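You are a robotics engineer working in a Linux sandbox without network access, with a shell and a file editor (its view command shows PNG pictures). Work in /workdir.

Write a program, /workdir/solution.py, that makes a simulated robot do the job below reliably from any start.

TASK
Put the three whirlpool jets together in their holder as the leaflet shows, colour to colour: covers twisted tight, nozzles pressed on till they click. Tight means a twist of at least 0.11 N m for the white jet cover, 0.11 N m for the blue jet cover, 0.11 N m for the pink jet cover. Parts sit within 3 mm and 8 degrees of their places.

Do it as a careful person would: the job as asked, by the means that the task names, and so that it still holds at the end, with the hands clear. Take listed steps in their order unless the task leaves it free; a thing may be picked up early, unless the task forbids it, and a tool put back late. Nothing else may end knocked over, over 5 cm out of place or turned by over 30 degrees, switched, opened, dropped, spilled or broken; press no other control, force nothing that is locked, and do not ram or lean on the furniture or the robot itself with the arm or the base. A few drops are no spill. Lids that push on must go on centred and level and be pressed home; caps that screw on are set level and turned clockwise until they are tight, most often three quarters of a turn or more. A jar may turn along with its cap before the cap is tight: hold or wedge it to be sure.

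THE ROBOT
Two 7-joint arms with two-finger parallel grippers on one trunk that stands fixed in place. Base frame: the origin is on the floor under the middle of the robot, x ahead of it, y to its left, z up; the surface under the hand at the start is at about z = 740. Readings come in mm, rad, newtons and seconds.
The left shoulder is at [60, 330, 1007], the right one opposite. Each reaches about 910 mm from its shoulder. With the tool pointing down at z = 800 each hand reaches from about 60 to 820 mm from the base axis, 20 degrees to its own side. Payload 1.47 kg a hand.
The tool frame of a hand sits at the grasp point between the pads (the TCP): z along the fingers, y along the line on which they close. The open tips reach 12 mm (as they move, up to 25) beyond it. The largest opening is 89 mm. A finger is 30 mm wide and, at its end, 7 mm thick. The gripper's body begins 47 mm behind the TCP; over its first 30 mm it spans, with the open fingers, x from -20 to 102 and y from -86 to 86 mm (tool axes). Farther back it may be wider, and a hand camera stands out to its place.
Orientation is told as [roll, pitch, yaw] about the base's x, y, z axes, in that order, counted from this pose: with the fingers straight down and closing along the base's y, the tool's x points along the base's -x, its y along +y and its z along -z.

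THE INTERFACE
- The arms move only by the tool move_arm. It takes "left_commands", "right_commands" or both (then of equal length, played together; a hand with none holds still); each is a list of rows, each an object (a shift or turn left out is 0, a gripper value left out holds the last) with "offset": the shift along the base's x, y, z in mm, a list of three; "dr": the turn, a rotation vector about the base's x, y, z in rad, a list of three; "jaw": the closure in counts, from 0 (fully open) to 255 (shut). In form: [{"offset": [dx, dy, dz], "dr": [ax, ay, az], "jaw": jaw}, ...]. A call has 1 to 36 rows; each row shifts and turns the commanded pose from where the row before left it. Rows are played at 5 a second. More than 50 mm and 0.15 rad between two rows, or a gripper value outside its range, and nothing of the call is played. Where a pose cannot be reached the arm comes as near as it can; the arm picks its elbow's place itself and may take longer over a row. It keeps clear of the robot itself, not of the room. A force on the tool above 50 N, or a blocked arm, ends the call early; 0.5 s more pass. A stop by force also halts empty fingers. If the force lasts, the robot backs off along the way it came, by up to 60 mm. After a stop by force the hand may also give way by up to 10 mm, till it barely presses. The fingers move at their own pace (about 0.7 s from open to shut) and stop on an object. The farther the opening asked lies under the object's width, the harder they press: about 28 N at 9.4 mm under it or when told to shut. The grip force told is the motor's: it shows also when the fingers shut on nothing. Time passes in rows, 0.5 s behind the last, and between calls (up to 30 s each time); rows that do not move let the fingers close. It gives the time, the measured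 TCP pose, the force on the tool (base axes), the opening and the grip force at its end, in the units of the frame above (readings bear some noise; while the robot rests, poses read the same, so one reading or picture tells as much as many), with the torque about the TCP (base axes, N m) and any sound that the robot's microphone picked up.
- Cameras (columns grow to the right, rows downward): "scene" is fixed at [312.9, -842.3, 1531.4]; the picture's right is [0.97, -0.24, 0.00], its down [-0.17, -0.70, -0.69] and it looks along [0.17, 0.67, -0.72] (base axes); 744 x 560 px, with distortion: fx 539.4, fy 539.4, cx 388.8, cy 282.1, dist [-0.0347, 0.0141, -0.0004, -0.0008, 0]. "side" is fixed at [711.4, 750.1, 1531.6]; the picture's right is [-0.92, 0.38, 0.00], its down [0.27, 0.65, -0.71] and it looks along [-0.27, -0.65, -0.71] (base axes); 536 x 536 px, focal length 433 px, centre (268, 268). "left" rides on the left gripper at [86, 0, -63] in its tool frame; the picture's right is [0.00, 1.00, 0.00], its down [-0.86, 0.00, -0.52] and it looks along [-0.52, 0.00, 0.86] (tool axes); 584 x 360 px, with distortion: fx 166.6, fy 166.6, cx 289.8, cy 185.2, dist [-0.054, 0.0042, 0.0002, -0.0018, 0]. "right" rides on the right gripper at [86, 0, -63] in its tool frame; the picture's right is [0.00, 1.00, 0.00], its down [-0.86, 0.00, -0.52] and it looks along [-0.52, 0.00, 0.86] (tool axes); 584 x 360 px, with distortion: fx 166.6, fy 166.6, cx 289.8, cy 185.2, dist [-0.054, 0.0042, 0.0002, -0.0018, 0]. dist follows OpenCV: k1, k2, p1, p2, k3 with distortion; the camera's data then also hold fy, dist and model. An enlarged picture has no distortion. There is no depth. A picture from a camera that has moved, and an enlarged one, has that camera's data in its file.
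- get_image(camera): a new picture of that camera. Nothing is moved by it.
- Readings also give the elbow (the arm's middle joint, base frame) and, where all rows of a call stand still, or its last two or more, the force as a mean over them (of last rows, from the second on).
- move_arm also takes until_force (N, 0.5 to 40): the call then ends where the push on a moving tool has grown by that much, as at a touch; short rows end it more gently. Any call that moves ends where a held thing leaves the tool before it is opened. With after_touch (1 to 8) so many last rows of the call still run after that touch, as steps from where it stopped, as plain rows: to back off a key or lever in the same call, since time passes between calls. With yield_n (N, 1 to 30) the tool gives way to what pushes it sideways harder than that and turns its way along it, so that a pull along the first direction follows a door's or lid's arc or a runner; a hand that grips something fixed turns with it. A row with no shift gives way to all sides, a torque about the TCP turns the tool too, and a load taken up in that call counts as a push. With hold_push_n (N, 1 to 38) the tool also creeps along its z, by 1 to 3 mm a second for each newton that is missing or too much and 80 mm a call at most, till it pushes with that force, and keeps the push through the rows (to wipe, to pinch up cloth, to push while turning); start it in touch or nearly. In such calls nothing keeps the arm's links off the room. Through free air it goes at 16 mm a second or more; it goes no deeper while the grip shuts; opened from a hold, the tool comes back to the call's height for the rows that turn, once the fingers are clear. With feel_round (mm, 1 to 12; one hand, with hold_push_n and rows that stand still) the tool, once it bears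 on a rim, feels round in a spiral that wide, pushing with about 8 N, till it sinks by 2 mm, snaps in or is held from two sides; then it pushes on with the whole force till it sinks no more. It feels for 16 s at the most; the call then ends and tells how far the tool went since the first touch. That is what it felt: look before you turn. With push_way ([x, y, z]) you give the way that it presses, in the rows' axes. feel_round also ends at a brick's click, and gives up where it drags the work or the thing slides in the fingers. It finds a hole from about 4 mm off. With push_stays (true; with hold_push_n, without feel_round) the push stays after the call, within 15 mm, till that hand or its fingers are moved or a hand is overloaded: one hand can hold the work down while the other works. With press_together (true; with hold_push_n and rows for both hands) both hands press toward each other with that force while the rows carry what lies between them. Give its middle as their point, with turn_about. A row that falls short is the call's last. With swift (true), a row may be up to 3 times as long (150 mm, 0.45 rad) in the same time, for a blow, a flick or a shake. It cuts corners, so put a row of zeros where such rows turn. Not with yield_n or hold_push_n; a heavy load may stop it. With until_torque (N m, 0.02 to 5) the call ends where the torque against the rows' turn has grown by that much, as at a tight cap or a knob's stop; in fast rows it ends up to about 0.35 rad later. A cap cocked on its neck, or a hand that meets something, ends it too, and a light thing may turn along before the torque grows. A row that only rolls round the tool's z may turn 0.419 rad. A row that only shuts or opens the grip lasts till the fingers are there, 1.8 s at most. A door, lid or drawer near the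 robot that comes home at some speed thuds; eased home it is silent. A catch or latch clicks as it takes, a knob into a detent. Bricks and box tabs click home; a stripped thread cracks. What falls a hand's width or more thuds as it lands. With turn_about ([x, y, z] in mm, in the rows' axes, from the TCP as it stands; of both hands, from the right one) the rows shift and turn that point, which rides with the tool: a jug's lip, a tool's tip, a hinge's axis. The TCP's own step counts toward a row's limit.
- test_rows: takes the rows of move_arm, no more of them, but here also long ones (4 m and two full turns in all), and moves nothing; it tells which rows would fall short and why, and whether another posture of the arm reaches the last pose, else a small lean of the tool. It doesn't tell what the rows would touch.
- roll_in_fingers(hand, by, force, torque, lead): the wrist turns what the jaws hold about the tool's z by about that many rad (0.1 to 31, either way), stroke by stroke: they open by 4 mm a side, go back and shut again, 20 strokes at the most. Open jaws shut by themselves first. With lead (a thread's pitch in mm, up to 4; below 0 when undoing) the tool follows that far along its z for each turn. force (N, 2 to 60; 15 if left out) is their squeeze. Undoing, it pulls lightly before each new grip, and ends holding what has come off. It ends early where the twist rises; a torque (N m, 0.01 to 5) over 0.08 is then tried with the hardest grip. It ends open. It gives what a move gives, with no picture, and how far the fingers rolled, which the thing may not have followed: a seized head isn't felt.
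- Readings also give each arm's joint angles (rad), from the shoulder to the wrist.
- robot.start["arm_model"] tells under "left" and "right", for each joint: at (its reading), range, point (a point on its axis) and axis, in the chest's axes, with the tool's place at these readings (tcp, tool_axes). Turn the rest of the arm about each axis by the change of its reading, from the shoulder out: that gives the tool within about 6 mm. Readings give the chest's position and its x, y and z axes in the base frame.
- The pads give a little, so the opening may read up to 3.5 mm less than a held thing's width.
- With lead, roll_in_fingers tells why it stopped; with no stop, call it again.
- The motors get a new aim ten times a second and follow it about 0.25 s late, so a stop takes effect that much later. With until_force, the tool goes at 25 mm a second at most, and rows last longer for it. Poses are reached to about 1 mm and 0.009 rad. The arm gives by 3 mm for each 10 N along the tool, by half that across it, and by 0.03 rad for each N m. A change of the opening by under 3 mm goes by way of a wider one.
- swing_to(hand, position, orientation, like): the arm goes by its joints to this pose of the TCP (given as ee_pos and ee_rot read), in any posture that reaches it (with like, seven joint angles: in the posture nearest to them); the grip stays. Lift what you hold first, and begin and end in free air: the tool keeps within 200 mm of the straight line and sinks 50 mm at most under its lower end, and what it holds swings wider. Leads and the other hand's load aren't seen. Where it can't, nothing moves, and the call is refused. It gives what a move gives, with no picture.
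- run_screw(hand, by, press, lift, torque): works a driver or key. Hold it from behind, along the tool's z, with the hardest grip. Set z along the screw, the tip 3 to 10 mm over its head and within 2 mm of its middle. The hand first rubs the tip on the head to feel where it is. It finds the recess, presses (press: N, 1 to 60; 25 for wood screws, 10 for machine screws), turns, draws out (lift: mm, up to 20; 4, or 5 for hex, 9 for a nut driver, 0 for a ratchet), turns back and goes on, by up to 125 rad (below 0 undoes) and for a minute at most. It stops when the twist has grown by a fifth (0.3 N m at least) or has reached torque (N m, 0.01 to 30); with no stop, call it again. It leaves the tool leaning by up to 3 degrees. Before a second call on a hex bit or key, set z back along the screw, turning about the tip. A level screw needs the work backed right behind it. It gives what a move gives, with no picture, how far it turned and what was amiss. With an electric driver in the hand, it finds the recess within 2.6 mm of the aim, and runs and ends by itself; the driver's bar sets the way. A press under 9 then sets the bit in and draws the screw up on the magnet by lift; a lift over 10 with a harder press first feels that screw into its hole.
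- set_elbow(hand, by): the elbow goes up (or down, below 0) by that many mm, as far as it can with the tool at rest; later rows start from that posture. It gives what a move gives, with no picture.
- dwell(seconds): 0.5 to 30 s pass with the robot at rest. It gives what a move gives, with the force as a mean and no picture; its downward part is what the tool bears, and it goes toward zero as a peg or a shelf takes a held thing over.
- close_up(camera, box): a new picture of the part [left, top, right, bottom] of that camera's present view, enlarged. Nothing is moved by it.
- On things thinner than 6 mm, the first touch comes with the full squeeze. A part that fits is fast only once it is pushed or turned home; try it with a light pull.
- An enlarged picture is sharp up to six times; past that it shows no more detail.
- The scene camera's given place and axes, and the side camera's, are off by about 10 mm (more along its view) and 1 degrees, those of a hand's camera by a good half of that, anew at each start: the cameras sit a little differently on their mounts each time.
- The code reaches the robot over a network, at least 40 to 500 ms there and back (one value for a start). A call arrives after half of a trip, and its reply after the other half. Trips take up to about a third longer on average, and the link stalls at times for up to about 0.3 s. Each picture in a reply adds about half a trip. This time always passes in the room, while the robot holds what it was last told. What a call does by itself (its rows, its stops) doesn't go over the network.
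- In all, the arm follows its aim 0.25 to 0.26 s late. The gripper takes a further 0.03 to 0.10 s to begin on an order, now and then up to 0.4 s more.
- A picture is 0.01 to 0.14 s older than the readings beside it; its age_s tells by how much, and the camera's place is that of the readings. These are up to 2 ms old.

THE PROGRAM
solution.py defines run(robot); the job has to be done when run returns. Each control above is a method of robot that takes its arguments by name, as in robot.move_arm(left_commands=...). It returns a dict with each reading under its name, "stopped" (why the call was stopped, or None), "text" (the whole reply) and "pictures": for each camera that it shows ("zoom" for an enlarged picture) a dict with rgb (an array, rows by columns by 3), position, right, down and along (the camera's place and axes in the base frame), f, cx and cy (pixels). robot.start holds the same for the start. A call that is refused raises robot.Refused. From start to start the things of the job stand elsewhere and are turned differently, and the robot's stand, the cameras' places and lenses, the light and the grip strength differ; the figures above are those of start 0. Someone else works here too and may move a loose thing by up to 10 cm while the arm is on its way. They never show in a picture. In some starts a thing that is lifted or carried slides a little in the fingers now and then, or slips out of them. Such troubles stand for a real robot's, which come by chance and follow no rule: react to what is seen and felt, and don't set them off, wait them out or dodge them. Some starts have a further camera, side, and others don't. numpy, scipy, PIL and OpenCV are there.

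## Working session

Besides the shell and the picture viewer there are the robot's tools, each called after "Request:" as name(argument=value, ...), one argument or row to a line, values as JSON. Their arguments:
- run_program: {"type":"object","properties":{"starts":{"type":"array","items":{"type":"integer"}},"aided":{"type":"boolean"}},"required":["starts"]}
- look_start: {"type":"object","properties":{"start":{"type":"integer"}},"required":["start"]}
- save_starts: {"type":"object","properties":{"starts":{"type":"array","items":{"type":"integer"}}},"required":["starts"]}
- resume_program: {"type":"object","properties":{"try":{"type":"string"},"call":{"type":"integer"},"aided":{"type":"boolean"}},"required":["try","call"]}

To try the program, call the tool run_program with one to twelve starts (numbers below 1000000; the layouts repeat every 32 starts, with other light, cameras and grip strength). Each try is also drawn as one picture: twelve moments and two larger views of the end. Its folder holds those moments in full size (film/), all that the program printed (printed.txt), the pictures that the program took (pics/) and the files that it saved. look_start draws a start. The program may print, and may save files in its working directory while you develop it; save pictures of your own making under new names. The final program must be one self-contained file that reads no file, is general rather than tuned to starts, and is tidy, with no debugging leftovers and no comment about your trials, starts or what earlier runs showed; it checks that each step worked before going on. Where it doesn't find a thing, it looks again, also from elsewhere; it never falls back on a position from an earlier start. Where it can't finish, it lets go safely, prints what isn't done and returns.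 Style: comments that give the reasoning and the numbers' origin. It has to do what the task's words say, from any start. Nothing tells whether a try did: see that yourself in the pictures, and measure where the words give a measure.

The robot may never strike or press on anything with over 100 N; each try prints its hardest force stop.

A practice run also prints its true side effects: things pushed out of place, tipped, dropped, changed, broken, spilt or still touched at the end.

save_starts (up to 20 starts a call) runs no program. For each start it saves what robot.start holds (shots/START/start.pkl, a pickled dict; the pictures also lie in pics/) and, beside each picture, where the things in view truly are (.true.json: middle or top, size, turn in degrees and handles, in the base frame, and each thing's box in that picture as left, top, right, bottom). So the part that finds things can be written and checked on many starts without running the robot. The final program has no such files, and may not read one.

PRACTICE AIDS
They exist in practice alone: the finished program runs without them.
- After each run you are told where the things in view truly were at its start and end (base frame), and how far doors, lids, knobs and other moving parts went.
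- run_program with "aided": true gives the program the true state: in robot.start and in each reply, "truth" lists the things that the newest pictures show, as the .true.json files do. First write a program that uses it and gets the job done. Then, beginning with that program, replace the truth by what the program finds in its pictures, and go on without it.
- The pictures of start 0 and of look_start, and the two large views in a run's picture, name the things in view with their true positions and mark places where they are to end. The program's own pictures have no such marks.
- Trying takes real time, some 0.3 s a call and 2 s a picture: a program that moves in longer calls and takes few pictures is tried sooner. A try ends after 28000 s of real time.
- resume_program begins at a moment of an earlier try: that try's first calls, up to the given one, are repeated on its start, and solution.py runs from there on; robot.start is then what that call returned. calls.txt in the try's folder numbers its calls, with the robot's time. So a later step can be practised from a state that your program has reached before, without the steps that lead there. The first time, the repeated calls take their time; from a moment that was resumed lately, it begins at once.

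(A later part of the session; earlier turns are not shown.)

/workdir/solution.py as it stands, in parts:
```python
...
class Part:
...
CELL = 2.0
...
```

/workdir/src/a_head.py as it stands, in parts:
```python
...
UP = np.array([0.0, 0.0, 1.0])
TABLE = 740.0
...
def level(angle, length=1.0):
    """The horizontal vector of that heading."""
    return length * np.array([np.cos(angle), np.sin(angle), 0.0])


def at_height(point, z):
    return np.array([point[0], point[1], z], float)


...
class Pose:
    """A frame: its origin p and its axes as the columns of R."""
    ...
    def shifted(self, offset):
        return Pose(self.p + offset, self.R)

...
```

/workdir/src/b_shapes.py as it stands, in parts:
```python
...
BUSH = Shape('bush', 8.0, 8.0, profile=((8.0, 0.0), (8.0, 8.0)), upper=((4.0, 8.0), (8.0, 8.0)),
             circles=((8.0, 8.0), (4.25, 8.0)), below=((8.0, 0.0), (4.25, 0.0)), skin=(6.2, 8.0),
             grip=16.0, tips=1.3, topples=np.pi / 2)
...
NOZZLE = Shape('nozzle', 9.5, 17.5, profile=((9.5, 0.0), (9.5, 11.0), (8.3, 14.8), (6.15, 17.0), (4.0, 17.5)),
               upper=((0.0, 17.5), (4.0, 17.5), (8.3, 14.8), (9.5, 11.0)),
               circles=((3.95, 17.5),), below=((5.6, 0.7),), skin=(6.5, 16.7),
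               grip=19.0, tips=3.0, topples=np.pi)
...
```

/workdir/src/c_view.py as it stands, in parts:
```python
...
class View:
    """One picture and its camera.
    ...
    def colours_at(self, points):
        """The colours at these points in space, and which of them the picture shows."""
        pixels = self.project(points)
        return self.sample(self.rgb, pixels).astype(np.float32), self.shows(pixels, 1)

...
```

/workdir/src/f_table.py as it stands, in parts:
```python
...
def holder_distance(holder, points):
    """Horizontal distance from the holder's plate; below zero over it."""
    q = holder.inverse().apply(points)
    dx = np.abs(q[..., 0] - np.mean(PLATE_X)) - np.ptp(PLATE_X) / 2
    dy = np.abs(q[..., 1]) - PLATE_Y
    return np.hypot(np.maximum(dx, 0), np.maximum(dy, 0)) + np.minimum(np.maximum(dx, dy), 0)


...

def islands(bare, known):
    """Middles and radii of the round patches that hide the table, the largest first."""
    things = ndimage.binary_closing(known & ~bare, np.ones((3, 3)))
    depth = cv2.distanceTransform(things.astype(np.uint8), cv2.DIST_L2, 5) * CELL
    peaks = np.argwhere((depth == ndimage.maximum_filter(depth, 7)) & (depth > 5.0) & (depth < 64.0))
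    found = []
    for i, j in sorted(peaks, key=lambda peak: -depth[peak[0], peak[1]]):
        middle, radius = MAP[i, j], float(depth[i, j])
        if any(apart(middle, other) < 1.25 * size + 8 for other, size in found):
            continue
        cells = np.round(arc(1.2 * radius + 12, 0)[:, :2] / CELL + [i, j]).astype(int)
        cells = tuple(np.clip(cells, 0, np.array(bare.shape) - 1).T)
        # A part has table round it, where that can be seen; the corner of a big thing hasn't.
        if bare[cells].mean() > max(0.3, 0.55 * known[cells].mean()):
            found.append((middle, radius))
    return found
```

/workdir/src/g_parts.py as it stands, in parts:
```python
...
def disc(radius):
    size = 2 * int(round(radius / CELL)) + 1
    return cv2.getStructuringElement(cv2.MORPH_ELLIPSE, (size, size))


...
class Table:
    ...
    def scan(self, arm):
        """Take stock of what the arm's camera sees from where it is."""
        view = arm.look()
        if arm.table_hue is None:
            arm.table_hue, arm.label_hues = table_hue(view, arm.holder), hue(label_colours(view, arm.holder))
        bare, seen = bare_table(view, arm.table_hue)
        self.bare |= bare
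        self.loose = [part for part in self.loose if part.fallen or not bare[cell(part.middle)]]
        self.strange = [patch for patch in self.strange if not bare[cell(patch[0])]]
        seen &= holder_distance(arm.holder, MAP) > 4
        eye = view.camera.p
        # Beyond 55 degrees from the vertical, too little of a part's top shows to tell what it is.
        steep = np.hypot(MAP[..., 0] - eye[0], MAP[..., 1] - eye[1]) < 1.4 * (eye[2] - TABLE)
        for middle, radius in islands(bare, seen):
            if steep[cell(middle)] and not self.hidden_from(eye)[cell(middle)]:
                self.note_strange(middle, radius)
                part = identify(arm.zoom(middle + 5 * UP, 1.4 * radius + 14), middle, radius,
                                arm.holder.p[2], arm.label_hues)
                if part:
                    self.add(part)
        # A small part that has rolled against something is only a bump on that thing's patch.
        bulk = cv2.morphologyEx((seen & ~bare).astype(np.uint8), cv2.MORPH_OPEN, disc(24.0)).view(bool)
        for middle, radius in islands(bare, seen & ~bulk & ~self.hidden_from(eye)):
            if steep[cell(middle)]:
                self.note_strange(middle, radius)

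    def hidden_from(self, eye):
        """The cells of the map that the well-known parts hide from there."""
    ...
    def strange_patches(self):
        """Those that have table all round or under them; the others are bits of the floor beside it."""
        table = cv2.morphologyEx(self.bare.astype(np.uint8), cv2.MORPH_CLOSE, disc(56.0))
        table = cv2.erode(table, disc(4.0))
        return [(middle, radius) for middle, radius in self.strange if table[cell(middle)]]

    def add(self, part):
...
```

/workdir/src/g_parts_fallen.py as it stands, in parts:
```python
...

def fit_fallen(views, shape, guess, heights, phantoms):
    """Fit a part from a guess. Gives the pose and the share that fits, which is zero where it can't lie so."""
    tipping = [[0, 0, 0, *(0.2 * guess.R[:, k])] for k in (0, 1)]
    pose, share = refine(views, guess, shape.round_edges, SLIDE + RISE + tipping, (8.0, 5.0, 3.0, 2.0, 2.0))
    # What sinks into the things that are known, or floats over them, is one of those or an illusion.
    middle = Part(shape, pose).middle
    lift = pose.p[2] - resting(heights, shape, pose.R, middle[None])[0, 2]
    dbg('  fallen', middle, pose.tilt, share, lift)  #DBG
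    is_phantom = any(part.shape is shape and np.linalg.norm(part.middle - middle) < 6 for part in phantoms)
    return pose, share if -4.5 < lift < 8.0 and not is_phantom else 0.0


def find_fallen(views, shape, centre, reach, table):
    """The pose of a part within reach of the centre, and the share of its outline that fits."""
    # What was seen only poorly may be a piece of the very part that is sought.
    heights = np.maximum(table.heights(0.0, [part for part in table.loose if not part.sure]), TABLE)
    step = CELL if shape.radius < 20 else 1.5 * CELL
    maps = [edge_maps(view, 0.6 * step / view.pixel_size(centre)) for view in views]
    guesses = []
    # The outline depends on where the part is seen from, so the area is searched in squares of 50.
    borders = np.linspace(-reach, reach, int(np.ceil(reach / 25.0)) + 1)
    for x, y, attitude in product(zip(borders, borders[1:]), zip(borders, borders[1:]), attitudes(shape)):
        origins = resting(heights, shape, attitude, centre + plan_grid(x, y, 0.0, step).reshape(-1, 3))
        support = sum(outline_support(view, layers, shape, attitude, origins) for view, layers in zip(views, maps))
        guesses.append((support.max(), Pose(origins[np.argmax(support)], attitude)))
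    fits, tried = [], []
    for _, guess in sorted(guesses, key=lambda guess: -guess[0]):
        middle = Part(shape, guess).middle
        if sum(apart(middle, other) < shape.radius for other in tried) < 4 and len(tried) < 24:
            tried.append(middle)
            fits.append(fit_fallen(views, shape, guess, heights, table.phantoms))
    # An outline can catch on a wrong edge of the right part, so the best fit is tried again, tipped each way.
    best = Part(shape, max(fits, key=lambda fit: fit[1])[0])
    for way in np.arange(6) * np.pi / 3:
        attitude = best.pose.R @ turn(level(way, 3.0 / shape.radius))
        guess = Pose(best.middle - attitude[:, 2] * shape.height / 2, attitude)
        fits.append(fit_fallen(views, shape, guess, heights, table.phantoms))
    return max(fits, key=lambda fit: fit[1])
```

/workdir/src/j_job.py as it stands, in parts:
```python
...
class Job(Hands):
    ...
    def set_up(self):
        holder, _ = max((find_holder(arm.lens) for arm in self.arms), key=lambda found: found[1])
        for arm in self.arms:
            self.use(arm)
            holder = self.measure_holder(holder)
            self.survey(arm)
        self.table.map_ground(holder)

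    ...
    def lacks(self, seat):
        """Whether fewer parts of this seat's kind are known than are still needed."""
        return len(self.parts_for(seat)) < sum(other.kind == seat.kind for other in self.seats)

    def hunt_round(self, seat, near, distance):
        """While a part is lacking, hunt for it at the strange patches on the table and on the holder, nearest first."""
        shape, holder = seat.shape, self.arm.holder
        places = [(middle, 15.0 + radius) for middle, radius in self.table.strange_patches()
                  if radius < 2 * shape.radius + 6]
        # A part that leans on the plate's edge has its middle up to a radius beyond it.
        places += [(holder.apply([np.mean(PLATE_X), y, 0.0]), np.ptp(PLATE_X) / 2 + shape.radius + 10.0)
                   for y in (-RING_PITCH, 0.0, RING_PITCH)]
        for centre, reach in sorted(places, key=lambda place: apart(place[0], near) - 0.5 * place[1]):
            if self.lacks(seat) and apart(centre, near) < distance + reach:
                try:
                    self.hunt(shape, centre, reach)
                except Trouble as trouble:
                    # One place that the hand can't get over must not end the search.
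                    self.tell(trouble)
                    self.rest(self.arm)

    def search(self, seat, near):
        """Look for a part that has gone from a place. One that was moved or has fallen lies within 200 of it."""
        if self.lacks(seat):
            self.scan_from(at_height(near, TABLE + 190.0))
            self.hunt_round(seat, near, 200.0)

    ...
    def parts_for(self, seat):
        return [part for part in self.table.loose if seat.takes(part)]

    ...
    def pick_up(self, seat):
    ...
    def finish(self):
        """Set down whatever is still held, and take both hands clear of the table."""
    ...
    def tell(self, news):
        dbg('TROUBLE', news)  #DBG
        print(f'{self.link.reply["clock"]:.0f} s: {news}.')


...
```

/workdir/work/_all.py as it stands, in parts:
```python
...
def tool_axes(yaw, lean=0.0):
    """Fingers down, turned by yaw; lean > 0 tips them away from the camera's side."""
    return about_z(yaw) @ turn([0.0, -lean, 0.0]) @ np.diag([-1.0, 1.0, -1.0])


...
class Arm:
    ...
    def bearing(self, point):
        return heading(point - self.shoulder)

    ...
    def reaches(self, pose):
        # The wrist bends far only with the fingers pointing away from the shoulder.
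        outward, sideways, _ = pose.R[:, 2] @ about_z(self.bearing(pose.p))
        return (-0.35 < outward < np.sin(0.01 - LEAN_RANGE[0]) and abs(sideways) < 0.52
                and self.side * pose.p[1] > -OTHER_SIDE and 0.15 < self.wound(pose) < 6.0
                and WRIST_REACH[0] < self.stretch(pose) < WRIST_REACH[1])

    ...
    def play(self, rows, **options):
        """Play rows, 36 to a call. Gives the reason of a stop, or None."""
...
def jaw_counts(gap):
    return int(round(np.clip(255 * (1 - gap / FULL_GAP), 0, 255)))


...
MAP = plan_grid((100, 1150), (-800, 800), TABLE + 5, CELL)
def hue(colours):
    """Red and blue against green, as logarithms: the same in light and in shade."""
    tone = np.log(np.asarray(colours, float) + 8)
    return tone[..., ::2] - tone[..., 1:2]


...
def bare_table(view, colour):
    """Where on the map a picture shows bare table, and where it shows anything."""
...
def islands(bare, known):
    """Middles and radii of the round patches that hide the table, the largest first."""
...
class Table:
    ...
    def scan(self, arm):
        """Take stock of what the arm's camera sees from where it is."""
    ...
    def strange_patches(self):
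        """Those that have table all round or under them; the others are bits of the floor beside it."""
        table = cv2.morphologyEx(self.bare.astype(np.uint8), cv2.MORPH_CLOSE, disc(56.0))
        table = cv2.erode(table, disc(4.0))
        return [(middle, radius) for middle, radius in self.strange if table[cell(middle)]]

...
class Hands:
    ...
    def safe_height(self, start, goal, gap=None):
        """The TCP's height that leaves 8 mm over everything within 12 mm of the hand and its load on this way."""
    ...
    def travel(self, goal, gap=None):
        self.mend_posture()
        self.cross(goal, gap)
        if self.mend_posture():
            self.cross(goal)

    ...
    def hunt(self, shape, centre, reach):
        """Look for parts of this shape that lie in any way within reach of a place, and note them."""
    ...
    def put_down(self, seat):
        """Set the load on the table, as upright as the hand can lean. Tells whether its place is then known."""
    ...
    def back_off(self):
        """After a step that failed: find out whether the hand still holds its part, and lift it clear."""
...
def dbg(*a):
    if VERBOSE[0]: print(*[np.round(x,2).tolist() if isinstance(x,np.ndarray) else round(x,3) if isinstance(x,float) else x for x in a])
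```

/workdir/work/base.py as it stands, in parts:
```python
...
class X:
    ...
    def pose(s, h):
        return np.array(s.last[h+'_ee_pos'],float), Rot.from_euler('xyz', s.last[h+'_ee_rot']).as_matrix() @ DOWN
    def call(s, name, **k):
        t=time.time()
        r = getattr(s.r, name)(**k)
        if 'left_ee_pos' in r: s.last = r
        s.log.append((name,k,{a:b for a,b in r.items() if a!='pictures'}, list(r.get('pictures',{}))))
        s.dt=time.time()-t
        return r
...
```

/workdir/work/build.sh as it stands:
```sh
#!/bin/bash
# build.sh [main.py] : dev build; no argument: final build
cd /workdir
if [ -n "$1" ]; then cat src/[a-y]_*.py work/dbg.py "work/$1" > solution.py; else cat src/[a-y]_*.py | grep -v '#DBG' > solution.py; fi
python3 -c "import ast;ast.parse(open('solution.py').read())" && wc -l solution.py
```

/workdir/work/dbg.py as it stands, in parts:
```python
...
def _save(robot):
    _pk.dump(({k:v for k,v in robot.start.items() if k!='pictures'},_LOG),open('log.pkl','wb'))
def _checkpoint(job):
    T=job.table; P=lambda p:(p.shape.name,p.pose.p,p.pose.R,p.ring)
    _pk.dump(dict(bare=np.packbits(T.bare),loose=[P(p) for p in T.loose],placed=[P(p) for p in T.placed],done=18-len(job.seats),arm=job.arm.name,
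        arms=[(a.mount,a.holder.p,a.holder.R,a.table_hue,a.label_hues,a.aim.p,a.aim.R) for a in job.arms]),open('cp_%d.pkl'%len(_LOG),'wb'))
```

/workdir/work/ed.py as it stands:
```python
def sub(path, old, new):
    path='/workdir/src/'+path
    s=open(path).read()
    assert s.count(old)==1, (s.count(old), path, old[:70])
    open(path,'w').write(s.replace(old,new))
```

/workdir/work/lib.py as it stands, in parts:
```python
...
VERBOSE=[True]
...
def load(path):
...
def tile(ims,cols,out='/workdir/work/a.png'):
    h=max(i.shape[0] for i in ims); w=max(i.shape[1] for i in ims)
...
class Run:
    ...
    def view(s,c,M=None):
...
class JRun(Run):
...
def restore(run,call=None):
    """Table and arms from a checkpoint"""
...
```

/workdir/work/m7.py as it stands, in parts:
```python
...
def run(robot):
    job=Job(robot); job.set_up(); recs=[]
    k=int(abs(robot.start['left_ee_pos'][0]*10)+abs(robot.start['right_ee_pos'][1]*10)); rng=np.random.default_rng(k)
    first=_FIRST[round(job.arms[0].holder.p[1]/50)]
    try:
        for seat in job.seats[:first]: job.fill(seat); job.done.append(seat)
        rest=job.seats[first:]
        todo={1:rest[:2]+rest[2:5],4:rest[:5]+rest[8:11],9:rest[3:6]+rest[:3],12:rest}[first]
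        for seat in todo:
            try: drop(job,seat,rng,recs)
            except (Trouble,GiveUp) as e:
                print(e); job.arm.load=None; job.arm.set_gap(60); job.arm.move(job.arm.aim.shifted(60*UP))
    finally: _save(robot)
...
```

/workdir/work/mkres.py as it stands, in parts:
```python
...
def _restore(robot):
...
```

```bash
cd /workdir && sed -n 1460,1497p runs/030_start106/debug.txt | cut -c1-130; sed -n '285,293p' runs/030_start98/calls.txt
```

```text
  #875 t1642 r n4  p[677.9, -156.7, 777.2] r[-0.002, 0.0, -1.865] F[-0.3, 1.0, -0.3] M-0.01 gap 18.7/25 j7 -1.18 
  #876 t1644 r n6  p[678.6, -157.5, 839.8] r[-0.002, 0.0, -1.865] F[0.0, 0.1, -0.1] M0.0 gap 18.7/25 j7 -1.17 
  #877 t1648 r n17  p[371.7, -119.4, 808.1] r[-0.003, -0.302, -1.522] F[-0.2, -0.1, -0.4] M0.0 gap 18.7/25 j7 -0.71 
  #878 t1649 r n4  p[435.1, -198.5, 807.0] r[-0.005, -0.3, -1.52] F[0.4, -0.1, -0.3] M-0.04 gap 32.7/0 j7 -0.95 
DROP nozzle [409.18, -166.51, 740.0]
TROUBLE test drop
  #879 t1651 r n1  p[435.1, -198.8, 807.4] r[-0.003, -0.302, -1.522] F[0.01, 0.27, 0.0] M0.02 gap 0.0/20 j7 -0.94 
  #880 t1652 r n1  p[435.1, -198.8, 807.4] r[-0.003, -0.302, -1.522] F[-0.34, -0.37, 0.14] M-0.02 gap 9.6/0 j7 -0.94 
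  #881 t1655 r n9  p[434.8, -197.4, 853.3] r[-0.003, -0.302, -1.522] F[-0.8, 0.3, -0.2] M0.0 gap 9.6/0 j7 -0.93 
  #882 t1658 r n15  p[434.4, -198.0, 931.8] r[0.002, 0.0, -0.014] F[-0.01, -0.11, -0.01] M0.01 gap 88.9/0 j7 -2.62 
  #883 t1660 r n2  p[434.5, -198.0, 931.8] r[0.002, 0.0, -0.016] F[-0.02, -0.07, 0.04] M-0.02 gap 88.9/0 j7 -2.62 
  #884 t1661 r n0 {'hand': 'right', 'position': [435.1, -198.5, 930.0], 'orientation': [0.0, 0.0, -0.012814643406219794], 'like': 
  #885 t1663 r n3  p[435.2, -198.9, 930.4] r[0.002, -0.002, -0.016] F[0.02, -0.08, -0.17] M-0.01 gap 88.9/0 j7 -2.73 
  #886 pic get_image
  #887 t1665 r n0 {'seconds': 0.5} p[435.2, -198.9, 930.4] r[0.002, -0.002, -0.016] F[-0.03, 0.01, -0.22] M-0.01 gap 88.9/0 j7 -2.
  #888 pic close_up
  ident [434.0, -226.0] 13.181 [('bush', 0.41), ('nozzle', 0.47)]
  #889 t1667 r n4  p[421.9, -218.6, 856.7] r[0.0, 0.0, -0.054] F[-0.08, 0.07, -0.19] M0.0 gap 88.9/0 j7 -2.74 
  #890 t1668 r n0 {'seconds': 0.5} p[422.1, -218.5, 856.9] r[0.0, -0.002, -0.054] F[-0.07, 0.08, 0.02] M-0.01 gap 88.9/0 j7 -2.74 
  #891 pic close_up
  #892 t1670 r n5  p[467.5, -148.2, 855.5] r[-0.002, 0.002, 0.063] F[0.17, 0.3, 0.3] M-0.01 gap 88.9/0 j7 -2.81 
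  #893 t1672 r n0 {'seconds': 0.5} p[467.4, -148.5, 855.5] r[-0.002, 0.002, 0.063] F[-0.07, -0.32, -0.14] M0.03 gap 88.9/0 j7 -2.8
  #894 pic close_up
  #895 t1674 r n5  p[499.9, -255.3, 856.2] r[-0.002, 0.0, -0.176] F[-0.07, -0.49, 0.04] M0.0 gap 88.9/0 j7 -2.83 
  #896 t1675 r n0 {'seconds': 0.5} p[499.9, -255.4, 856.1] r[-0.002, 0.0, -0.176] F[-0.16, -0.01, 0.14] M-0.01 gap 88.9/0 j7 -2.83
  #897 pic close_up
  fallen [429.36, -221.55, 754.92] 1.484 0.519 -2.197
  fallen [430.3, -221.02, 753.64] 1.332 0.481 2.575
  fallen [429.25, -221.53, 754.42] 1.457 0.479 -2.485
  fallen [430.65, -221.03, 754.43] 1.264 0.479 -1.99
  fallen [429.81, -221.87, 753.69] 1.386 0.456 -3.765
  fallen [429.1, -220.99, 755.89] 1.634 0.494 5.846
  fallen [429.61, -221.04, 755.42] 1.64 0.515 1.733
  fallen [429.65, -222.27, 754.12] 1.563 0.5 -2.768
  fallen [430.05, -221.92, 753.53] 1.357 0.445 -5.486
  fallen [429.64, -222.25, 753.36] 1.162 0.523 -7.015
HUNT nozzle [430.0, -218.0, 755.0] 24.994 0.519
  #898 t1680 r n4  p[530.9, -228.2, 855.3] r[-0.002, 0.0, -0.138] F[0.59, 0.23, -0.01] M-0.01 gap 88.9/0 j7 -2.85 
285 393.2 s move_arm
286 394.2 s move_arm
287 396.6 s move_arm
288 400.0 s move_arm
289 401.1 s move_arm
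290 402.2 s swing_to
291 403.3 s move_arm
292 403.4 s get_image
293 404.8 s dwell
```

```bash
cd /workdir && for s in 98 106; do mkdir -p runs/030_start$s/pics; cp shots/$s/pics/000_{left,right}.{json,png} runs/030_start$s/pics/; done
cat > work/m15.py <<'E'
def run(robot):
    job,rb=_restore(robot)
    job.link.reply=robot.start
    for a in job.arms: a.aim=a.pose
    job.arm=job.arms[_ARM]
    try:
        job.table.scan(job.arm)
        dbg('STRANGE',job.table.strange,job.table.strange_patches())
        job.hunt(_SHAPE,np.array(_AT,float),25.)
    finally: _save(rb)
E
(echo "_ARM=0;_SHAPE=BUSH;_AT=[411,314,755]"; cat work/m15.py) > work/m15a.py
(echo "_ARM=1;_SHAPE=NOZZLE;_AT=[430,-218,755]"; cat work/m15.py) > work/m15b.py
python3 work/mkres.py 030_start98 271 m15a.py
```

```text
2305 solution.py
```

Request:
resume_program(
  try="030_start98",
  call=291,
)

```text
start 98: the program ran to its end; ended at 422 s after 22 calls; force stops 0; side effects: none; picture: runs/032_start98/film.png
truly, at the start (base frame, mm): white jet housing middle [693.0, 377.0, 756.0], turned 51.0 degrees; ceramic bush middle [478.0, -15.0, 744.0], turned 96.0 degrees; impeller middle [862.0, 238.0, 752.0], turned -12.0 degrees; blue jet housing middle [470.0, 241.0, 756.0], turned -135.0 degrees; ceramic bush middle [567.0, 213.0, 744.0], turned -142.0 degrees; impeller middle [792.0, -152.0, 752.0], turned -14.0 degrees; pink jet housing middle [711.0, 190.0, 756.0], turned 179.0 degrees; ceramic bush middle [720.0, -97.0, 744.0], turned -78.0 degrees; impeller middle [732.0, -6.0, 752.0], turned 126.0 degrees; white jet cover middle [775.0, -394.0, 756.0], turned -44.0 degrees; white nozzle middle [763.0, -90.0, 749.0], turned 129.0 degrees; white nozzle middle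 [725.0, -176.0, 749.0], turned -24.0 degrees; blue jet cover middle [505.0, -533.0, 756.0], turned 27.0 degrees; blue nozzle middle [682.0, -168.0, 749.0], turned 25.0 degrees; blue nozzle middle [772.0, -278.0, 749.0], turned 53.0 degrees; pink jet cover middle [432.0, -204.0, 756.0], turned -103.0 degrees
truly, at the end (base frame, mm): white jet housing middle [596.0, 75.0, 764.0], turned -91.0 degrees; ceramic bush middle [413.0, 320.0, 744.0], turned 120.0 degrees; impeller middle [862.0, 238.0, 752.0], turned -12.0 degrees; blue jet housing middle [596.0, -51.0, 764.0], turned -90.0 degrees; ceramic bush middle [567.0, 213.0, 744.0], turned -142.0 degrees; impeller middle [792.0, -152.0, 752.0], turned -14.0 degrees; pink jet housing middle [596.0, -176.0, 764.0], turned -90.0 degrees; ceramic bush middle [720.0, -97.0, 744.0], turned -78.0 degrees; impeller middle [732.0, -6.0, 752.0], turned 126.0 degrees; white jet cover middle [775.0, -394.0, 756.0], turned -44.0 degrees; white nozzle middle [763.0, -90.0, 749.0], turned 129.0 degrees; white nozzle middle [725.0, -176.0, 749.0], turned -24.0 degrees; blue jet cover middle [505.0, -533.0, 756.0], turned 27.0 degrees; blue nozzle middle [682.0, -168.0, 749.0], turned 25.0 degrees; blue nozzle middle [772.0, -278.0, 749.0], turned 53.0 degrees; pink jet cover middle [432.0, -204.0, 756.0], turned -103.0 degrees
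```

```bash
cd /workdir && ls runs/032_start98/pics | tail -15; grep -E "STRANGE|HUNT|FOUND|ident" runs/032_start98/debug.txt | cut -c1-400; cd work; cat > t47.py <<'E'
from lib import *
T,link=restore('030_start98',271); a=link.arms[0]
f=[x for x in sorted(glob.glob('/workdir/runs/032_start98/pics/*_left.png'))][-1][:-4]; print(f)
v=View(load(f),a.mount); bare,seen=bare_table(v,a.table_hue); print(a.table_hue)
col,_=v.colours_at(MAP)
hues = cv2.GaussianBlur(hue(col).astype(np.float32), (0, 0), 0.8); c=a.table_hue
share=hues@c/(c@c); off=np.linalg.norm(hues-share[...,None]*c,axis=2)
sl=(slice(10,260),slice(430,680))
g=lambda x:cv2.resize(np.dstack([np.clip(x*255,0,255).astype(np.uint8)]*3)[sl][::-1,::-1],None,fx=1.6,fy=1.6,interpolation=cv2.INTER_NEAREST)
tile([cv2.resize(col.astype(np.uint8)[sl][::-1,::-1],None,fx=1.6,fy=1.6),g(share/1.5),g(off*4),g(bare*.6+seen*.3),g(T.bare*1.)],3)
print(islands(bare,seen))
E
python3 t47.py | cut -c1-900
```

```text
333_left.json
333_left.png
335_zoom.json
335_zoom.png
337_zoom.json
337_zoom.png
343_zoom.json
343_zoom.png
352_zoom.json
352_zoom.png
355_zoom.json
355_zoom.png
  ident [414.0, 320.0] 7.194 [('bush', 0.79), ('nozzle', 0.51)]
FOUND bush None [413.52, 320.24, 739.81] 0.0 0.0 True
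  ident [230.0, 210.0] 6.0 [('bush', 0.34), ('nozzle', 0.31)]
STRANGE [(array([220., 274., 745.]), 16.787599563598633), (array([230., 210., 745.]), 6.0)] []
HUNT bush [411.0, 314.0, 755.0] 25.0 0.519
/workdir/runs/032_start98/pics/333_left
[-0.10854017 -0.25818141]
[(array([740., 182., 745.]), 51.968994140625), (array([656., 600., 745.]), 46.0), (array([568., 210., 745.]), 15.18139934539795), (array([454., -84., 745.]), 11.587599754333496), (array([446., 534., 745.]), 8.787599563598633), (array([414., 320., 745.]), 7.19379997253418), (array([230., 210., 745.]), 6.0), (array([716.,   4., 745.]), 5.599999904632568)]
```

View /workdir/work/a.png

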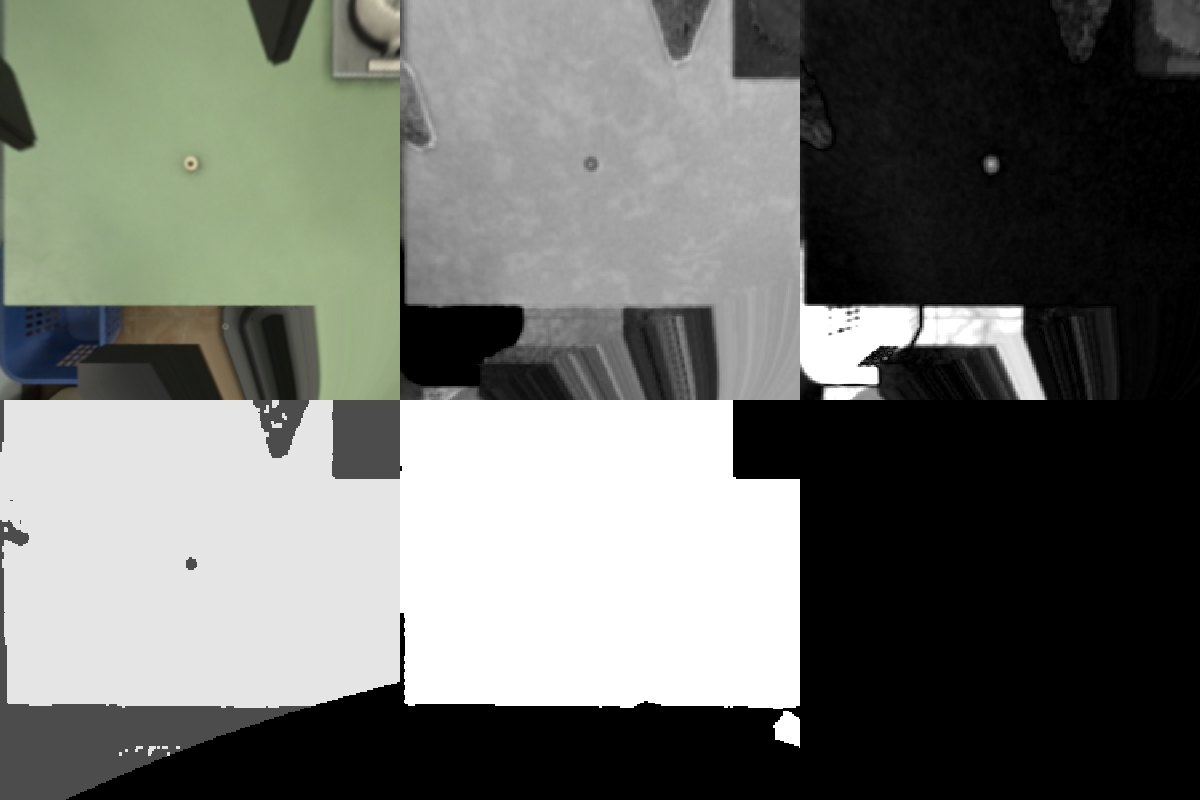

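```bash
cd /workdir/work && cp -r ../src src_030 && python3 - <<'E'
from ed import sub
sub('f_table.py','''def islands(bare, known):
    """Middles and radii of the round patches that hide the table, the largest first."""''','''def islands(bare, known, least):
    """Middles and radii of the patches that hide the table, from the largest down to that least radius."""''')
sub('f_table.py','(depth > 5.0)','(depth > least)')
sub('g_parts.py','in islands(bare, seen):','in islands(bare, seen, 5.0):')
sub('g_parts.py','''        # A small part that has rolled against something is only a bump on that thing's patch.
''','''        # A small part that has rolled against something is only a bump on that thing's patch, and
        # a bush on its edge is only 8 wide.
''')
sub('g_parts.py','in islands(bare, seen & ~bulk & ~self.hidden_from(eye)):','in islands(bare, seen & ~bulk & ~self.hidden_from(eye), 2.5):')
sub('g_parts.py','''        table = cv2.morphologyEx(self.bare.astype(np.uint8), cv2.MORPH_CLOSE, disc(56.0))
        table = cv2.erode(table, disc(4.0))
''','''        # Specks of the table's colour on other things are dropped first.
        table = cv2.morphologyEx(self.bare.astype(np.uint8), cv2.MORPH_OPEN, disc(8.0))
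        table = cv2.erode(cv2.morphologyEx(table, cv2.MORPH_CLOSE, disc(56.0)), disc(4.0))
''')
sub('j_job.py','''        # A part that leans on the plate's edge has its middle up to a radius beyond it.
''','''        places += [(part.middle, part.shape.radius + shape.radius) for part in self.table.loose
                   if part.shape.radius > 1.5 * shape.radius]
        # A part that leans on the plate's edge has its middle up to a radius beyond it.
''')
sub('j_job.py','hunt for it at the strange patches on the table and on the holder, nearest first.','hunt for it at the strange patches, on wider parts and on the holder, nearest first.')
sub('g_parts_fallen.py','''    heights = np.maximum(table.heights(0.0, [part for part in table.loose if not part.sure]), TABLE)
''','''    heights = table.heights(0.0, [part for part in table.loose if not part.sure])
    # The loose parts' places are known to 2 or 3 only, so what touches one might seem to lie on it.
    heights = np.maximum(np.maximum(cv2.erode(heights, disc(4.0)), table.heights(0.0, table.loose)), TABLE)
''')
E
cat > m16.py <<'E'
# drops small parts beside/on other loose parts, then finds and rights them
def run(robot):
    job=Job(robot); st=robot.start
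    rng=np.random.default_rng(int(abs(st['left_ee_pos'][0]*10)+abs(st['right_ee_pos'][1]*10))+_SEED)
    try:
        job.set_up(); allseats=list(job.seats); lost=set()
        for n in range(_N):
            kinds=[s for s in allseats if s.shape is (BUSH if n%2==0 else NOZZLE) and s.kind not in lost]
            if not kinds: continue
            seat=kinds[rng.integers(len(kinds))]
            dbg('=====',seat.shape.name,seat.ring,len(_LOG)); _checkpoint(job)
            try:
                job.pick_up(seat); arm=job.arm
                for _ in range(2000):
                    other=job.table.loose[rng.integers(len(job.table.loose))]; a=rng.uniform(0,7)
                    spot=at_height(other.middle-level(a,other.shape.radius+rng.uniform(25,70)),TABLE)
                    R=tool_axes(arm.bearing(spot)+arm.side*np.clip(arm.winding,.8,5.4),rng.choice([-.3,.3,-.6]))
                    A=Pose(at_height(spot-level(a,60),TABLE),R); B=Pose(at_height(spot+level(a,40),TABLE),R)
                    if spot[0]>380 and holder_distance(arm.holder,spot)>15 and arm.reaches(A.shifted(70*UP)) and arm.reaches(B.shifted(70*UP)): break
                z=max(job.safe_height(A,B),TABLE+rng.uniform(45,70))
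                job.travel(Pose(at_height(A.p,z),R))
                rows=[{'offset':level(a,25).tolist()} for _ in range(4)]; rows[1]['jaw']=jaw_counts(arm.gap+14)
                arm.play(rows); arm.aim=arm.pose; t0=job.link.reply['clock']
                dbg('DROP',seat.shape.name,spot,other.shape.name,other.middle)
            except Trouble as t: job.tell(t); t0=job.link.reply['clock']
            mishap=job.arm.pose.p; ok=False
            try:
                for k in range(10):
                    try:
                        if mishap is not None:
                            job.back_off(); place,mishap=mishap,None
                            if not job.arm.load: job.search(seat,place)
                        if not job.arm.load:
                            if job.lacks(seat): break
                            if not any(p.fallen for p in job.parts_for(seat)): ok=True; break
                            job.pick_up(seat)
                        if not job.put_down(seat): job.search(seat,job.arm.pose.p)
                    except Trouble as t:
                        job.tell(t); mishap=job.arm.pose.p
            except GiveUp as g: job.tell(g)
            print(n,seat.shape.name,'toward',other.shape.name,spot[:2].round(),'OK' if ok else 'LOST',k,round(job.link.reply['clock']-t0)); dbg('RESULT',ok,k)
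            if not ok: lost.add(seat.kind)
    finally:
        job.finish(); _save(robot)
_SEED=0; _N=10
E
cd .. && bash work/build.sh m16.py; awk 'length>120' src/*.py | grep -v DBG
```

```text
2330 solution.py
        """While a part is lacking, hunt for it at the strange patches, on wider parts and on the holder, nearest first."""
```

Request:
run_program(
  starts=[109,110,130],
)

```text
start 109: the program ran to its end; ended at 636 s after 433 calls; force stops 0; side effects: none; picture: runs/033_start109/film.png
truly, at the start (base frame, mm): white jet housing middle [707.0, 451.0, 756.0], turned 9.0 degrees; ceramic bush middle [692.0, -24.0, 744.0], turned -34.0 degrees; impeller middle [572.0, 296.0, 752.0], turned 86.0 degrees; blue jet housing middle [403.0, 327.0, 756.0], turned 137.0 degrees; ceramic bush middle [744.0, -21.0, 744.0], turned -34.0 degrees; impeller middle [639.0, 214.0, 752.0], turned 22.0 degrees; pink jet housing middle [842.0, 296.0, 756.0], turned 39.0 degrees; ceramic bush middle [774.0, -125.0, 744.0], turned 76.0 degrees; impeller middle [457.0, 120.0, 752.0], turned -44.0 degrees; white jet cover middle [722.0, -425.0, 756.0], turned -30.0 degrees; white nozzle middle [722.0, -253.0, 749.0], turned -155.0 degrees; white nozzle middle [718.0, 121.0, 749.0], turned -80.0 degrees; blue jet cover middle [530.0, -559.0, 756.0], turned -69.0 degrees; blue nozzle middle [431.0, -80.0, 749.0], turned -18.0 degrees; blue nozzle middle [829.0, -101.0, 749.0], turned 28.0 degrees; pink jet cover middle [430.0, -359.0, 756.0], turned 121.0 degrees
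truly, at the end (base frame, mm): white jet housing middle [707.0, 451.0, 756.0], turned 9.0 degrees; ceramic bush middle [582.0, 458.0, 744.0], turned 69.0 degrees; impeller middle [572.0, 296.0, 752.0], turned 86.0 degrees; blue jet housing middle [403.0, 327.0, 756.0], turned 137.0 degrees; ceramic bush middle [744.0, -21.0, 744.0], turned -34.0 degrees; impeller middle [639.0, 214.0, 752.0], turned 22.0 degrees; pink jet housing middle [842.0, 296.0, 756.0], turned 39.0 degrees; ceramic bush middle [774.0, -125.0, 744.0], turned 76.0 degrees; impeller middle [457.0, 120.0, 752.0], turned -44.0 degrees; white jet cover middle [722.0, -425.0, 756.0], turned -30.0 degrees; white nozzle middle [722.0, -253.0, 749.0], turned -155.0 degrees; white nozzle middle [539.0, 208.0, 749.0], turned -102.0 degrees; blue jet cover middle [530.0, -559.0, 756.0], turned -69.0 degrees; blue nozzle middle [466.0, -598.0, 749.0], turned -101.0 degrees; blue nozzle middle [829.0, -101.0, 749.0], turned 28.0 degrees; pink jet cover middle [430.0, -359.0, 756.0], turned 121.0 degrees
0 bush toward cover [ 430. -273.] OK 0 10
1 nozzle toward nozzle [468. -45.] OK 0 8
2 bush toward cover [ 430. -551.] OK 0 8
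3 nozzle toward cover [ 443. -597.] OK 0 9
4 bush toward nozzle [401. -24.] OK 0 10
5 nozzle toward cover [ 453. -527.] OK 0 8
6 bush toward housing [609. 452.] OK 1 59
7 nozzle toward nozzle [ 427. -533.] OK 1 61
8 bush toward housing [593. 441.] OK 0 8
9 nozzle toward bush [524. 418.] OK 1 75

start 110: the program ran to its end; ended at 864 s after 525 calls; force stops 0; side effects: none; picture: runs/033_start110/film.png
truly, at the start (base frame, mm): white jet housing middle [564.0, 462.0, 756.0], turned 79.0 degrees; ceramic bush middle [724.0, -92.0, 744.0], turned -86.0 degrees; impeller middle [690.0, 211.0, 752.0], turned 177.0 degrees; blue jet housing middle [483.0, 250.0, 756.0], turned 59.0 degrees; ceramic bush middle [771.0, -147.0, 744.0], turned -67.0 degrees; impeller middle [707.0, 130.0, 752.0], turned 152.0 degrees; pink jet housing middle [647.0, 321.0, 756.0], turned -54.0 degrees; ceramic bush middle [391.0, 14.0, 744.0], turned 103.0 degrees; impeller middle [770.0, 251.0, 752.0], turned -157.0 degrees; white jet cover middle [800.0, -373.0, 756.0], turned 130.0 degrees; white nozzle middle [702.0, -139.0, 749.0], turned 4.0 degrees; white nozzle middle [708.0, -249.0, 749.0], turned -177.0 degrees; blue jet cover middle [501.0, -511.0, 756.0], turned 89.0 degrees; blue nozzle middle [466.0, 37.0, 749.0], turned -14.0 degrees; blue nozzle middle [435.0, -69.0, 749.0], turned -22.0 degrees; pink jet cover middle [434.0, -288.0, 756.0], turned -93.0 degrees
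truly, at the end (base frame, mm): white jet housing middle [564.0, 462.0, 756.0], turned 79.0 degrees; ceramic bush middle [724.0, -92.0, 744.0], turned -86.0 degrees; impeller middle [690.0, 211.0, 752.0], turned 177.0 degrees; blue jet housing middle [483.0, 250.0, 756.0], turned 59.0 degrees; ceramic bush middle [771.0, -147.0, 744.0], turned -67.0 degrees; impeller middle [707.0, 130.0, 752.0], turned 152.0 degrees; pink jet housing middle [647.0, 321.0, 756.0], turned -54.0 degrees; ceramic bush middle [495.0, 398.0, 744.0], turned -124.0 degrees; impeller middle [770.0, 251.0, 752.0], turned -157.0 degrees; white jet cover middle [800.0, -374.0, 756.0], turned 130.0 degrees; white nozzle middle [702.0, -139.0, 749.0], turned 4.0 degrees; white nozzle middle [475.0, -577.0, 749.0], turned 150.0 degrees; blue jet cover middle [501.0, -511.0, 756.0], turned 89.0 degrees; blue nozzle middle [657.0, -506.0, 749.0], turned -67.0 degrees; blue nozzle middle [537.0, -305.0, 749.0], turned 115.0 degrees; pink jet cover middle [434.0, -288.0, 756.0], turned -93.0 degrees
0 bush toward impeller [632. 262.] OK 0 11
1 nozzle toward cover [ 716. -412.] OK 0 10
2 bush toward housing [584. 293.] OK 0 9
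3 nozzle toward cover [ 702. -308.] OK 2 119
4 bush toward housing [670. 411.] OK 0 11
5 nozzle toward cover [ 472. -423.] OK 1 84
6 bush toward housing [540. 387.] OK 0 13
7 nozzle toward cover [ 417. -193.] OK 2 181
8 bush toward housing [505. 408.] OK 0 9
9 nozzle toward cover [ 482. -621.] OK 0 9

start 130: the program ran to its end; ended at 1288 s after 662 calls; force stops 0; side effects: none; picture: runs/033_start130/film.png
truly, at the start (base frame, mm): white jet housing middle [693.0, 377.0, 756.0], turned 51.0 degrees; ceramic bush middle [478.0, -15.0, 744.0], turned 96.0 degrees; impeller middle [862.0, 238.0, 752.0], turned -12.0 degrees; blue jet housing middle [470.0, 241.0, 756.0], turned -135.0 degrees; ceramic bush middle [567.0, 213.0, 744.0], turned -142.0 degrees; impeller middle [792.0, -152.0, 752.0], turned -14.0 degrees; pink jet housing middle [711.0, 190.0, 756.0], turned 179.0 degrees; ceramic bush middle [720.0, -97.0, 744.0], turned -78.0 degrees; impeller middle [732.0, -6.0, 752.0], turned 126.0 degrees; white jet cover middle [775.0, -394.0, 756.0], turned -44.0 degrees; white nozzle middle [763.0, -90.0, 749.0], turned 129.0 degrees; white nozzle middle [725.0, -176.0, 749.0], turned -24.0 degrees; blue jet cover middle [505.0, -533.0, 756.0], turned 27.0 degrees; blue nozzle middle [682.0, -168.0, 749.0], turned 25.0 degrees; blue nozzle middle [772.0, -278.0, 749.0], turned 53.0 degrees; pink jet cover middle [432.0, -204.0, 756.0], turned -103.0 degrees
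truly, at the end (base frame, mm): white jet housing middle [693.0, 377.0, 756.0], turned 51.0 degrees; ceramic bush middle [705.0, -517.0, 744.0], turned 16.0 degrees; impeller middle [862.0, 238.0, 752.0], turned -12.0 degrees; blue jet housing middle [470.0, 241.0, 756.0], turned -135.0 degrees; ceramic bush middle [451.0, 96.0, 744.0], turned -66.0 degrees; impeller middle [792.0, -152.0, 752.0], turned -14.0 degrees; pink jet housing middle [711.0, 190.0, 756.0], turned 179.0 degrees; ceramic bush middle [720.0, -97.0, 744.0], turned -78.0 degrees; impeller middle [732.0, -6.0, 752.0], turned 126.0 degrees; white jet cover middle [775.0, -394.0, 756.0], turned -44.0 degrees; white nozzle middle [763.0, -90.0, 749.0], turned 129.0 degrees; white nozzle middle [475.0, -97.0, 749.0], turned 33.0 degrees; blue jet cover middle [505.0, -533.0, 756.0], turned 27.0 degrees; blue nozzle middle [682.0, -168.0, 749.0], turned 25.0 degrees; blue nozzle middle [772.0, -278.0, 749.0], turned 53.0 degrees; pink jet cover middle [432.0, -204.0, 756.0], turned -103.0 degrees
0 bush toward housing [400. 215.] OK 1 113
1 nozzle toward bush [405. 120.] OK 1 107
2 bush toward nozzle [ 507. -294.] OK 1 52
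3 nozzle toward cover [ 700. -422.] OK 1 89
4 bush toward cover [ 706. -485.] OK 0 10
5 nozzle toward impeller [692. -40.] OK 0 11
6 bush toward nozzle [442.   3.] OK 2 149
7 nozzle toward cover [ 519. -257.] OK 2 170
8 bush toward nozzle [412. 102.] OK 1 109
9 nozzle toward cover [441. -91.] OK 0 21
```

```bash
cd /workdir; for s in 109 110 130; do echo "--- $s"; grep -E "DROP|HUNT|TROUBLE|UNTANGLE|RESULT" runs/033_start$s/debug.txt | awk '/^DROP/{printf "\n%s:",$2} /^HUNT/{printf " (%s%s r%.0f %s)",$3,$4,$(NF-1),$NF} /^TROUBLE|^UNTANGLE/{printf " <%s>",$0}' | grep "(" | tr -d '[' | cut -c1-420; done
```

```text
--- 109
bush: (632.0,466.0, r22 0.965) (632.0,466.0, r22 0.514) <UNTANGLE -0.052, -0.66, 0.155, 2.848, 1.408, 0.398, -1.592]>
nozzle: (432.0,-576.0, r28 0.987) (432.0,-576.0, r28 0.482) <UNTANGLE -0.044, -0.674, 0.222, 2.859, 1.463, 0.309, -1.525]>
nozzle: (490.0,340.0, r27 0.991) (490.0,340.0, r27 0.503) <UNTANGLE 2.7, 0.316, -2.623, 2.283, 0.171, 1.134, -3.061]>
--- 110
nozzle: (732.0,-352.0, r28 0.959) (732.0,-352.0, r28 0.536) (694.0,-322.0, r28 0.976) (694.0,-322.0, r28 0.559)
nozzle: (500.94,-510.42, r58 0.46) (488.0,-412.0, r28 0.985) (488.0,-412.0, r28 0.451) <UNTANGLE -0.323, -0.747, 0.541, 2.855, 1.606, 0.391, -1.45]>
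nozzle: (432.85,-286.62, r58 0.498) (476.0,-316.0, r18 0.382) (462.0,-330.0, r18 0.453) (546.0,-276.0, r28 0.92) (546.0,-276.0, r28 0.485) <UNTANGLE -2.889, 0.614, 2.745, 2.838, -1.625, 0.019, 1.349]> (544.0,-308.0, r27 0.936) (544.0,-308.0, r27 0.467) <UNTANGLE -1.707, 0.684, 2.072, 2.248, -0.616, 1.312, -2.189]>
--- 130
bush: (473.9,237.41, r52 0.559) (438.0,274.0, r19 0.574) (386.0,206.0, r21 0.886) (386.0,206.0, r21 0.49) <UNTANGLE 0.213, -0.66, -0.152, 2.859, -1.44, 0.258, 1.52]>
nozzle: (473.9,237.41, r54 0.515) (322.0,114.0, r27 0.931) (322.0,114.0, r27 0.444) <UNTANGLE 0.442, -0.506, -0.695, 2.648, -2.196, -0.244, 1.614]>
bush: (480.0,-250.0, r23 0.814) (480.0,-250.0, r23 0.814) (480.0,-250.0, r23 0.814)
nozzle: (773.94,-393.16, r58 0.452) (746.0,-558.0, r28 0.971) (746.0,-558.0, r28 0.541) <UNTANGLE -0.171, -0.703, 0.445, 2.861, 1.567, 0.253, -1.403]>
bush: (434.0,2.0, r21 0.89) (434.0,2.0, r21 0.521) (472.0,-18.0, r21 0.928) (472.0,-18.0, r21 0.54) <UNTANGLE -1.485, 0.967, 2.016, 2.201, -0.834, 1.522, -2.597]>
nozzle: (433.22,-202.78, r58 0.938) (433.22,-202.78, r58 0.478) <UNTANGLE 3.056, 0.234, -2.733, 2.231, 0.098, 1.131, -3.061]> (456.0,-96.0, r27 0.929) (456.0,-96.0, r27 0.479) <UNTANGLE 3.051, 0.225, -2.735, 2.224, 0.091, 1.131, -3.06]>
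bush: (406.0,46.0, r18 0.559) (400.0,134.0, r21 0.9) (400.0,134.0, r21 0.0) <UNTANGLE 0.733, -0.836, -0.689, 2.866, -1.663, 0.487, 1.412]>
```

```bash
cd /workdir/work && python3 - <<'E'
from ed import sub
sub('j_job.py','"""While a part is lacking, hunt for it at the strange patches, on wider parts and on the holder, nearest first."""','"""While a part is lacking, hunt for it at strange patches, on wider parts and on the holder, nearest first."""')
sub('g_parts_fallen.py','def fit_fallen(views, shape, guess, heights, phantoms):','def fit_fallen(views, shape, guess, heights, known):')
sub('g_parts_fallen.py','''    is_phantom = any(part.shape is shape and np.linalg.norm(part.middle - middle) < 6 for part in phantoms)
    return pose, share if -4.5 < lift < 8.0 and not is_phantom else 0.0''','''    is_known = any(part.shape is shape and np.linalg.norm(part.middle - middle) < 6 for part in known)
    return pose, share if -4.5 < lift < 8.0 and not is_known else 0.0''')
sub('g_parts_fallen.py','''    step = CELL if shape.radius < 20''','''    known = table.phantoms + [part for part in table.loose if part.sure]
    step = CELL if shape.radius < 20''')
s=open('../src/g_parts_fallen.py').read().replace('guess, heights, table.phantoms))','guess, heights, known))'); open('../src/g_parts_fallen.py','w').write(s)
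E
sed -n 46,95p ../src/g_parts_fallen.py; cd ..; bash work/build.sh; python3 work/lint.py; awk 'length>120' solution.py
cat > work/t48.py <<'E'
from lib import *
VERBOSE[0]=False
run='033_start130'; R=JRun(run)
lines=open(R.dir+'/debug.txt').read().split('\n'); pics=[]; cp=None; done=set()
for l in lines:
    if l.startswith('====='): cp=int(l.split()[-1])
    if ' pic close_up' in l: pics.append(int(l.split()[0][1:]))
    if l.startswith('HUNT bush [480') and pics[-1] not in done:
        done.add(pics[-1]); T,link=restore(run,cp); views=[R.view(c) for c in pics[-3:]]
        for k in range(2):
            p,s=find_fallen(views,BUSH,np.array([480.,-250,755]),23.,T); print(p.p,p.tilt,s); T.add(Part(BUSH,p,fallen=True))
E
cd work; python3 t48.py
```

```text
    return np.mean(maps[ways, rows, columns] * view.shows(pixels), axis=1)


def fit_fallen(views, shape, guess, heights, known):
    """Fit a part from a guess. Gives the pose and the share that fits, which is zero where it can't lie so."""
    tipping = [[0, 0, 0, *(0.2 * guess.R[:, k])] for k in (0, 1)]
    pose, share = refine(views, guess, shape.round_edges, SLIDE + RISE + tipping, (8.0, 5.0, 3.0, 2.0, 2.0))
    # What sinks into the things that are known, or floats over them, is one of those or an illusion.
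    middle = Part(shape, pose).middle
    lift = pose.p[2] - resting(heights, shape, pose.R, middle[None])[0, 2]
    dbg('  fallen', middle, pose.tilt, share, lift)  #DBG
    is_known = any(part.shape is shape and np.linalg.norm(part.middle - middle) < 6 for part in known)
    return pose, share if -4.5 < lift < 8.0 and not is_known else 0.0


def find_fallen(views, shape, centre, reach, table):
    """The pose of a part within reach of the centre, and the share of its outline that fits."""
    # What was seen only poorly may be a piece of the very part that is sought.
    heights = table.heights(0.0, [part for part in table.loose if not part.sure])
    # The loose parts' places are known to 2 or 3 only, so what touches one might seem to lie on it.
    heights = np.maximum(np.maximum(cv2.erode(heights, disc(4.0)), table.heights(0.0, table.loose)), TABLE)
    known = table.phantoms + [part for part in table.loose if part.sure]
    step = CELL if shape.radius < 20 else 1.5 * CELL
    maps = [edge_maps(view, 0.6 * step / view.pixel_size(centre)) for view in views]
    guesses = []
    # The outline depends on where the part is seen from, so the area is searched in squares of 50.
    borders = np.linspace(-reach, reach, int(np.ceil(reach / 25.0)) + 1)
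    for x, y, attitude in product(zip(borders, borders[1:]), zip(borders, borders[1:]), attitudes(shape)):
        origins = resting(heights, shape, attitude, centre + plan_grid(x, y, 0.0, step).reshape(-1, 3))
        support = sum(outline_support(view, layers, shape, attitude, origins) for view, layers in zip(views, maps))
        guesses.append((support.max(), Pose(origins[np.argmax(support)], attitude)))
    fits, tried = [], []
    for _, guess in sorted(guesses, key=lambda guess: -guess[0]):
        middle = Part(shape, guess).middle
        if sum(apart(middle, other) < shape.radius for other in tried) < 4 and len(tried) < 24:
            tried.append(middle)
            fits.append(fit_fallen(views, shape, guess, heights, known))
    # An outline can catch on a wrong edge of the right part, so the best fit is tried again, tipped each way.
    best = Part(shape, max(fits, key=lambda fit: fit[1])[0])
    for way in np.arange(6) * np.pi / 3:
        attitude = best.pose.R @ turn(level(way, 3.0 / shape.radius))
        guess = Pose(best.middle - attitude[:, 2] * shape.height / 2, attitude)
        fits.append(fit_fallen(views, shape, guess, heights, known))
    return max(fits, key=lambda fit: fit[1])


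2236 solution.py
unused def run
[ 478.42257593 -249.39719883  739.76509571] 0.06782398126154138 0.8142857142857143
[ 478.44256608 -249.40860373  739.74098895] 0.06548838385352203 0.0
```

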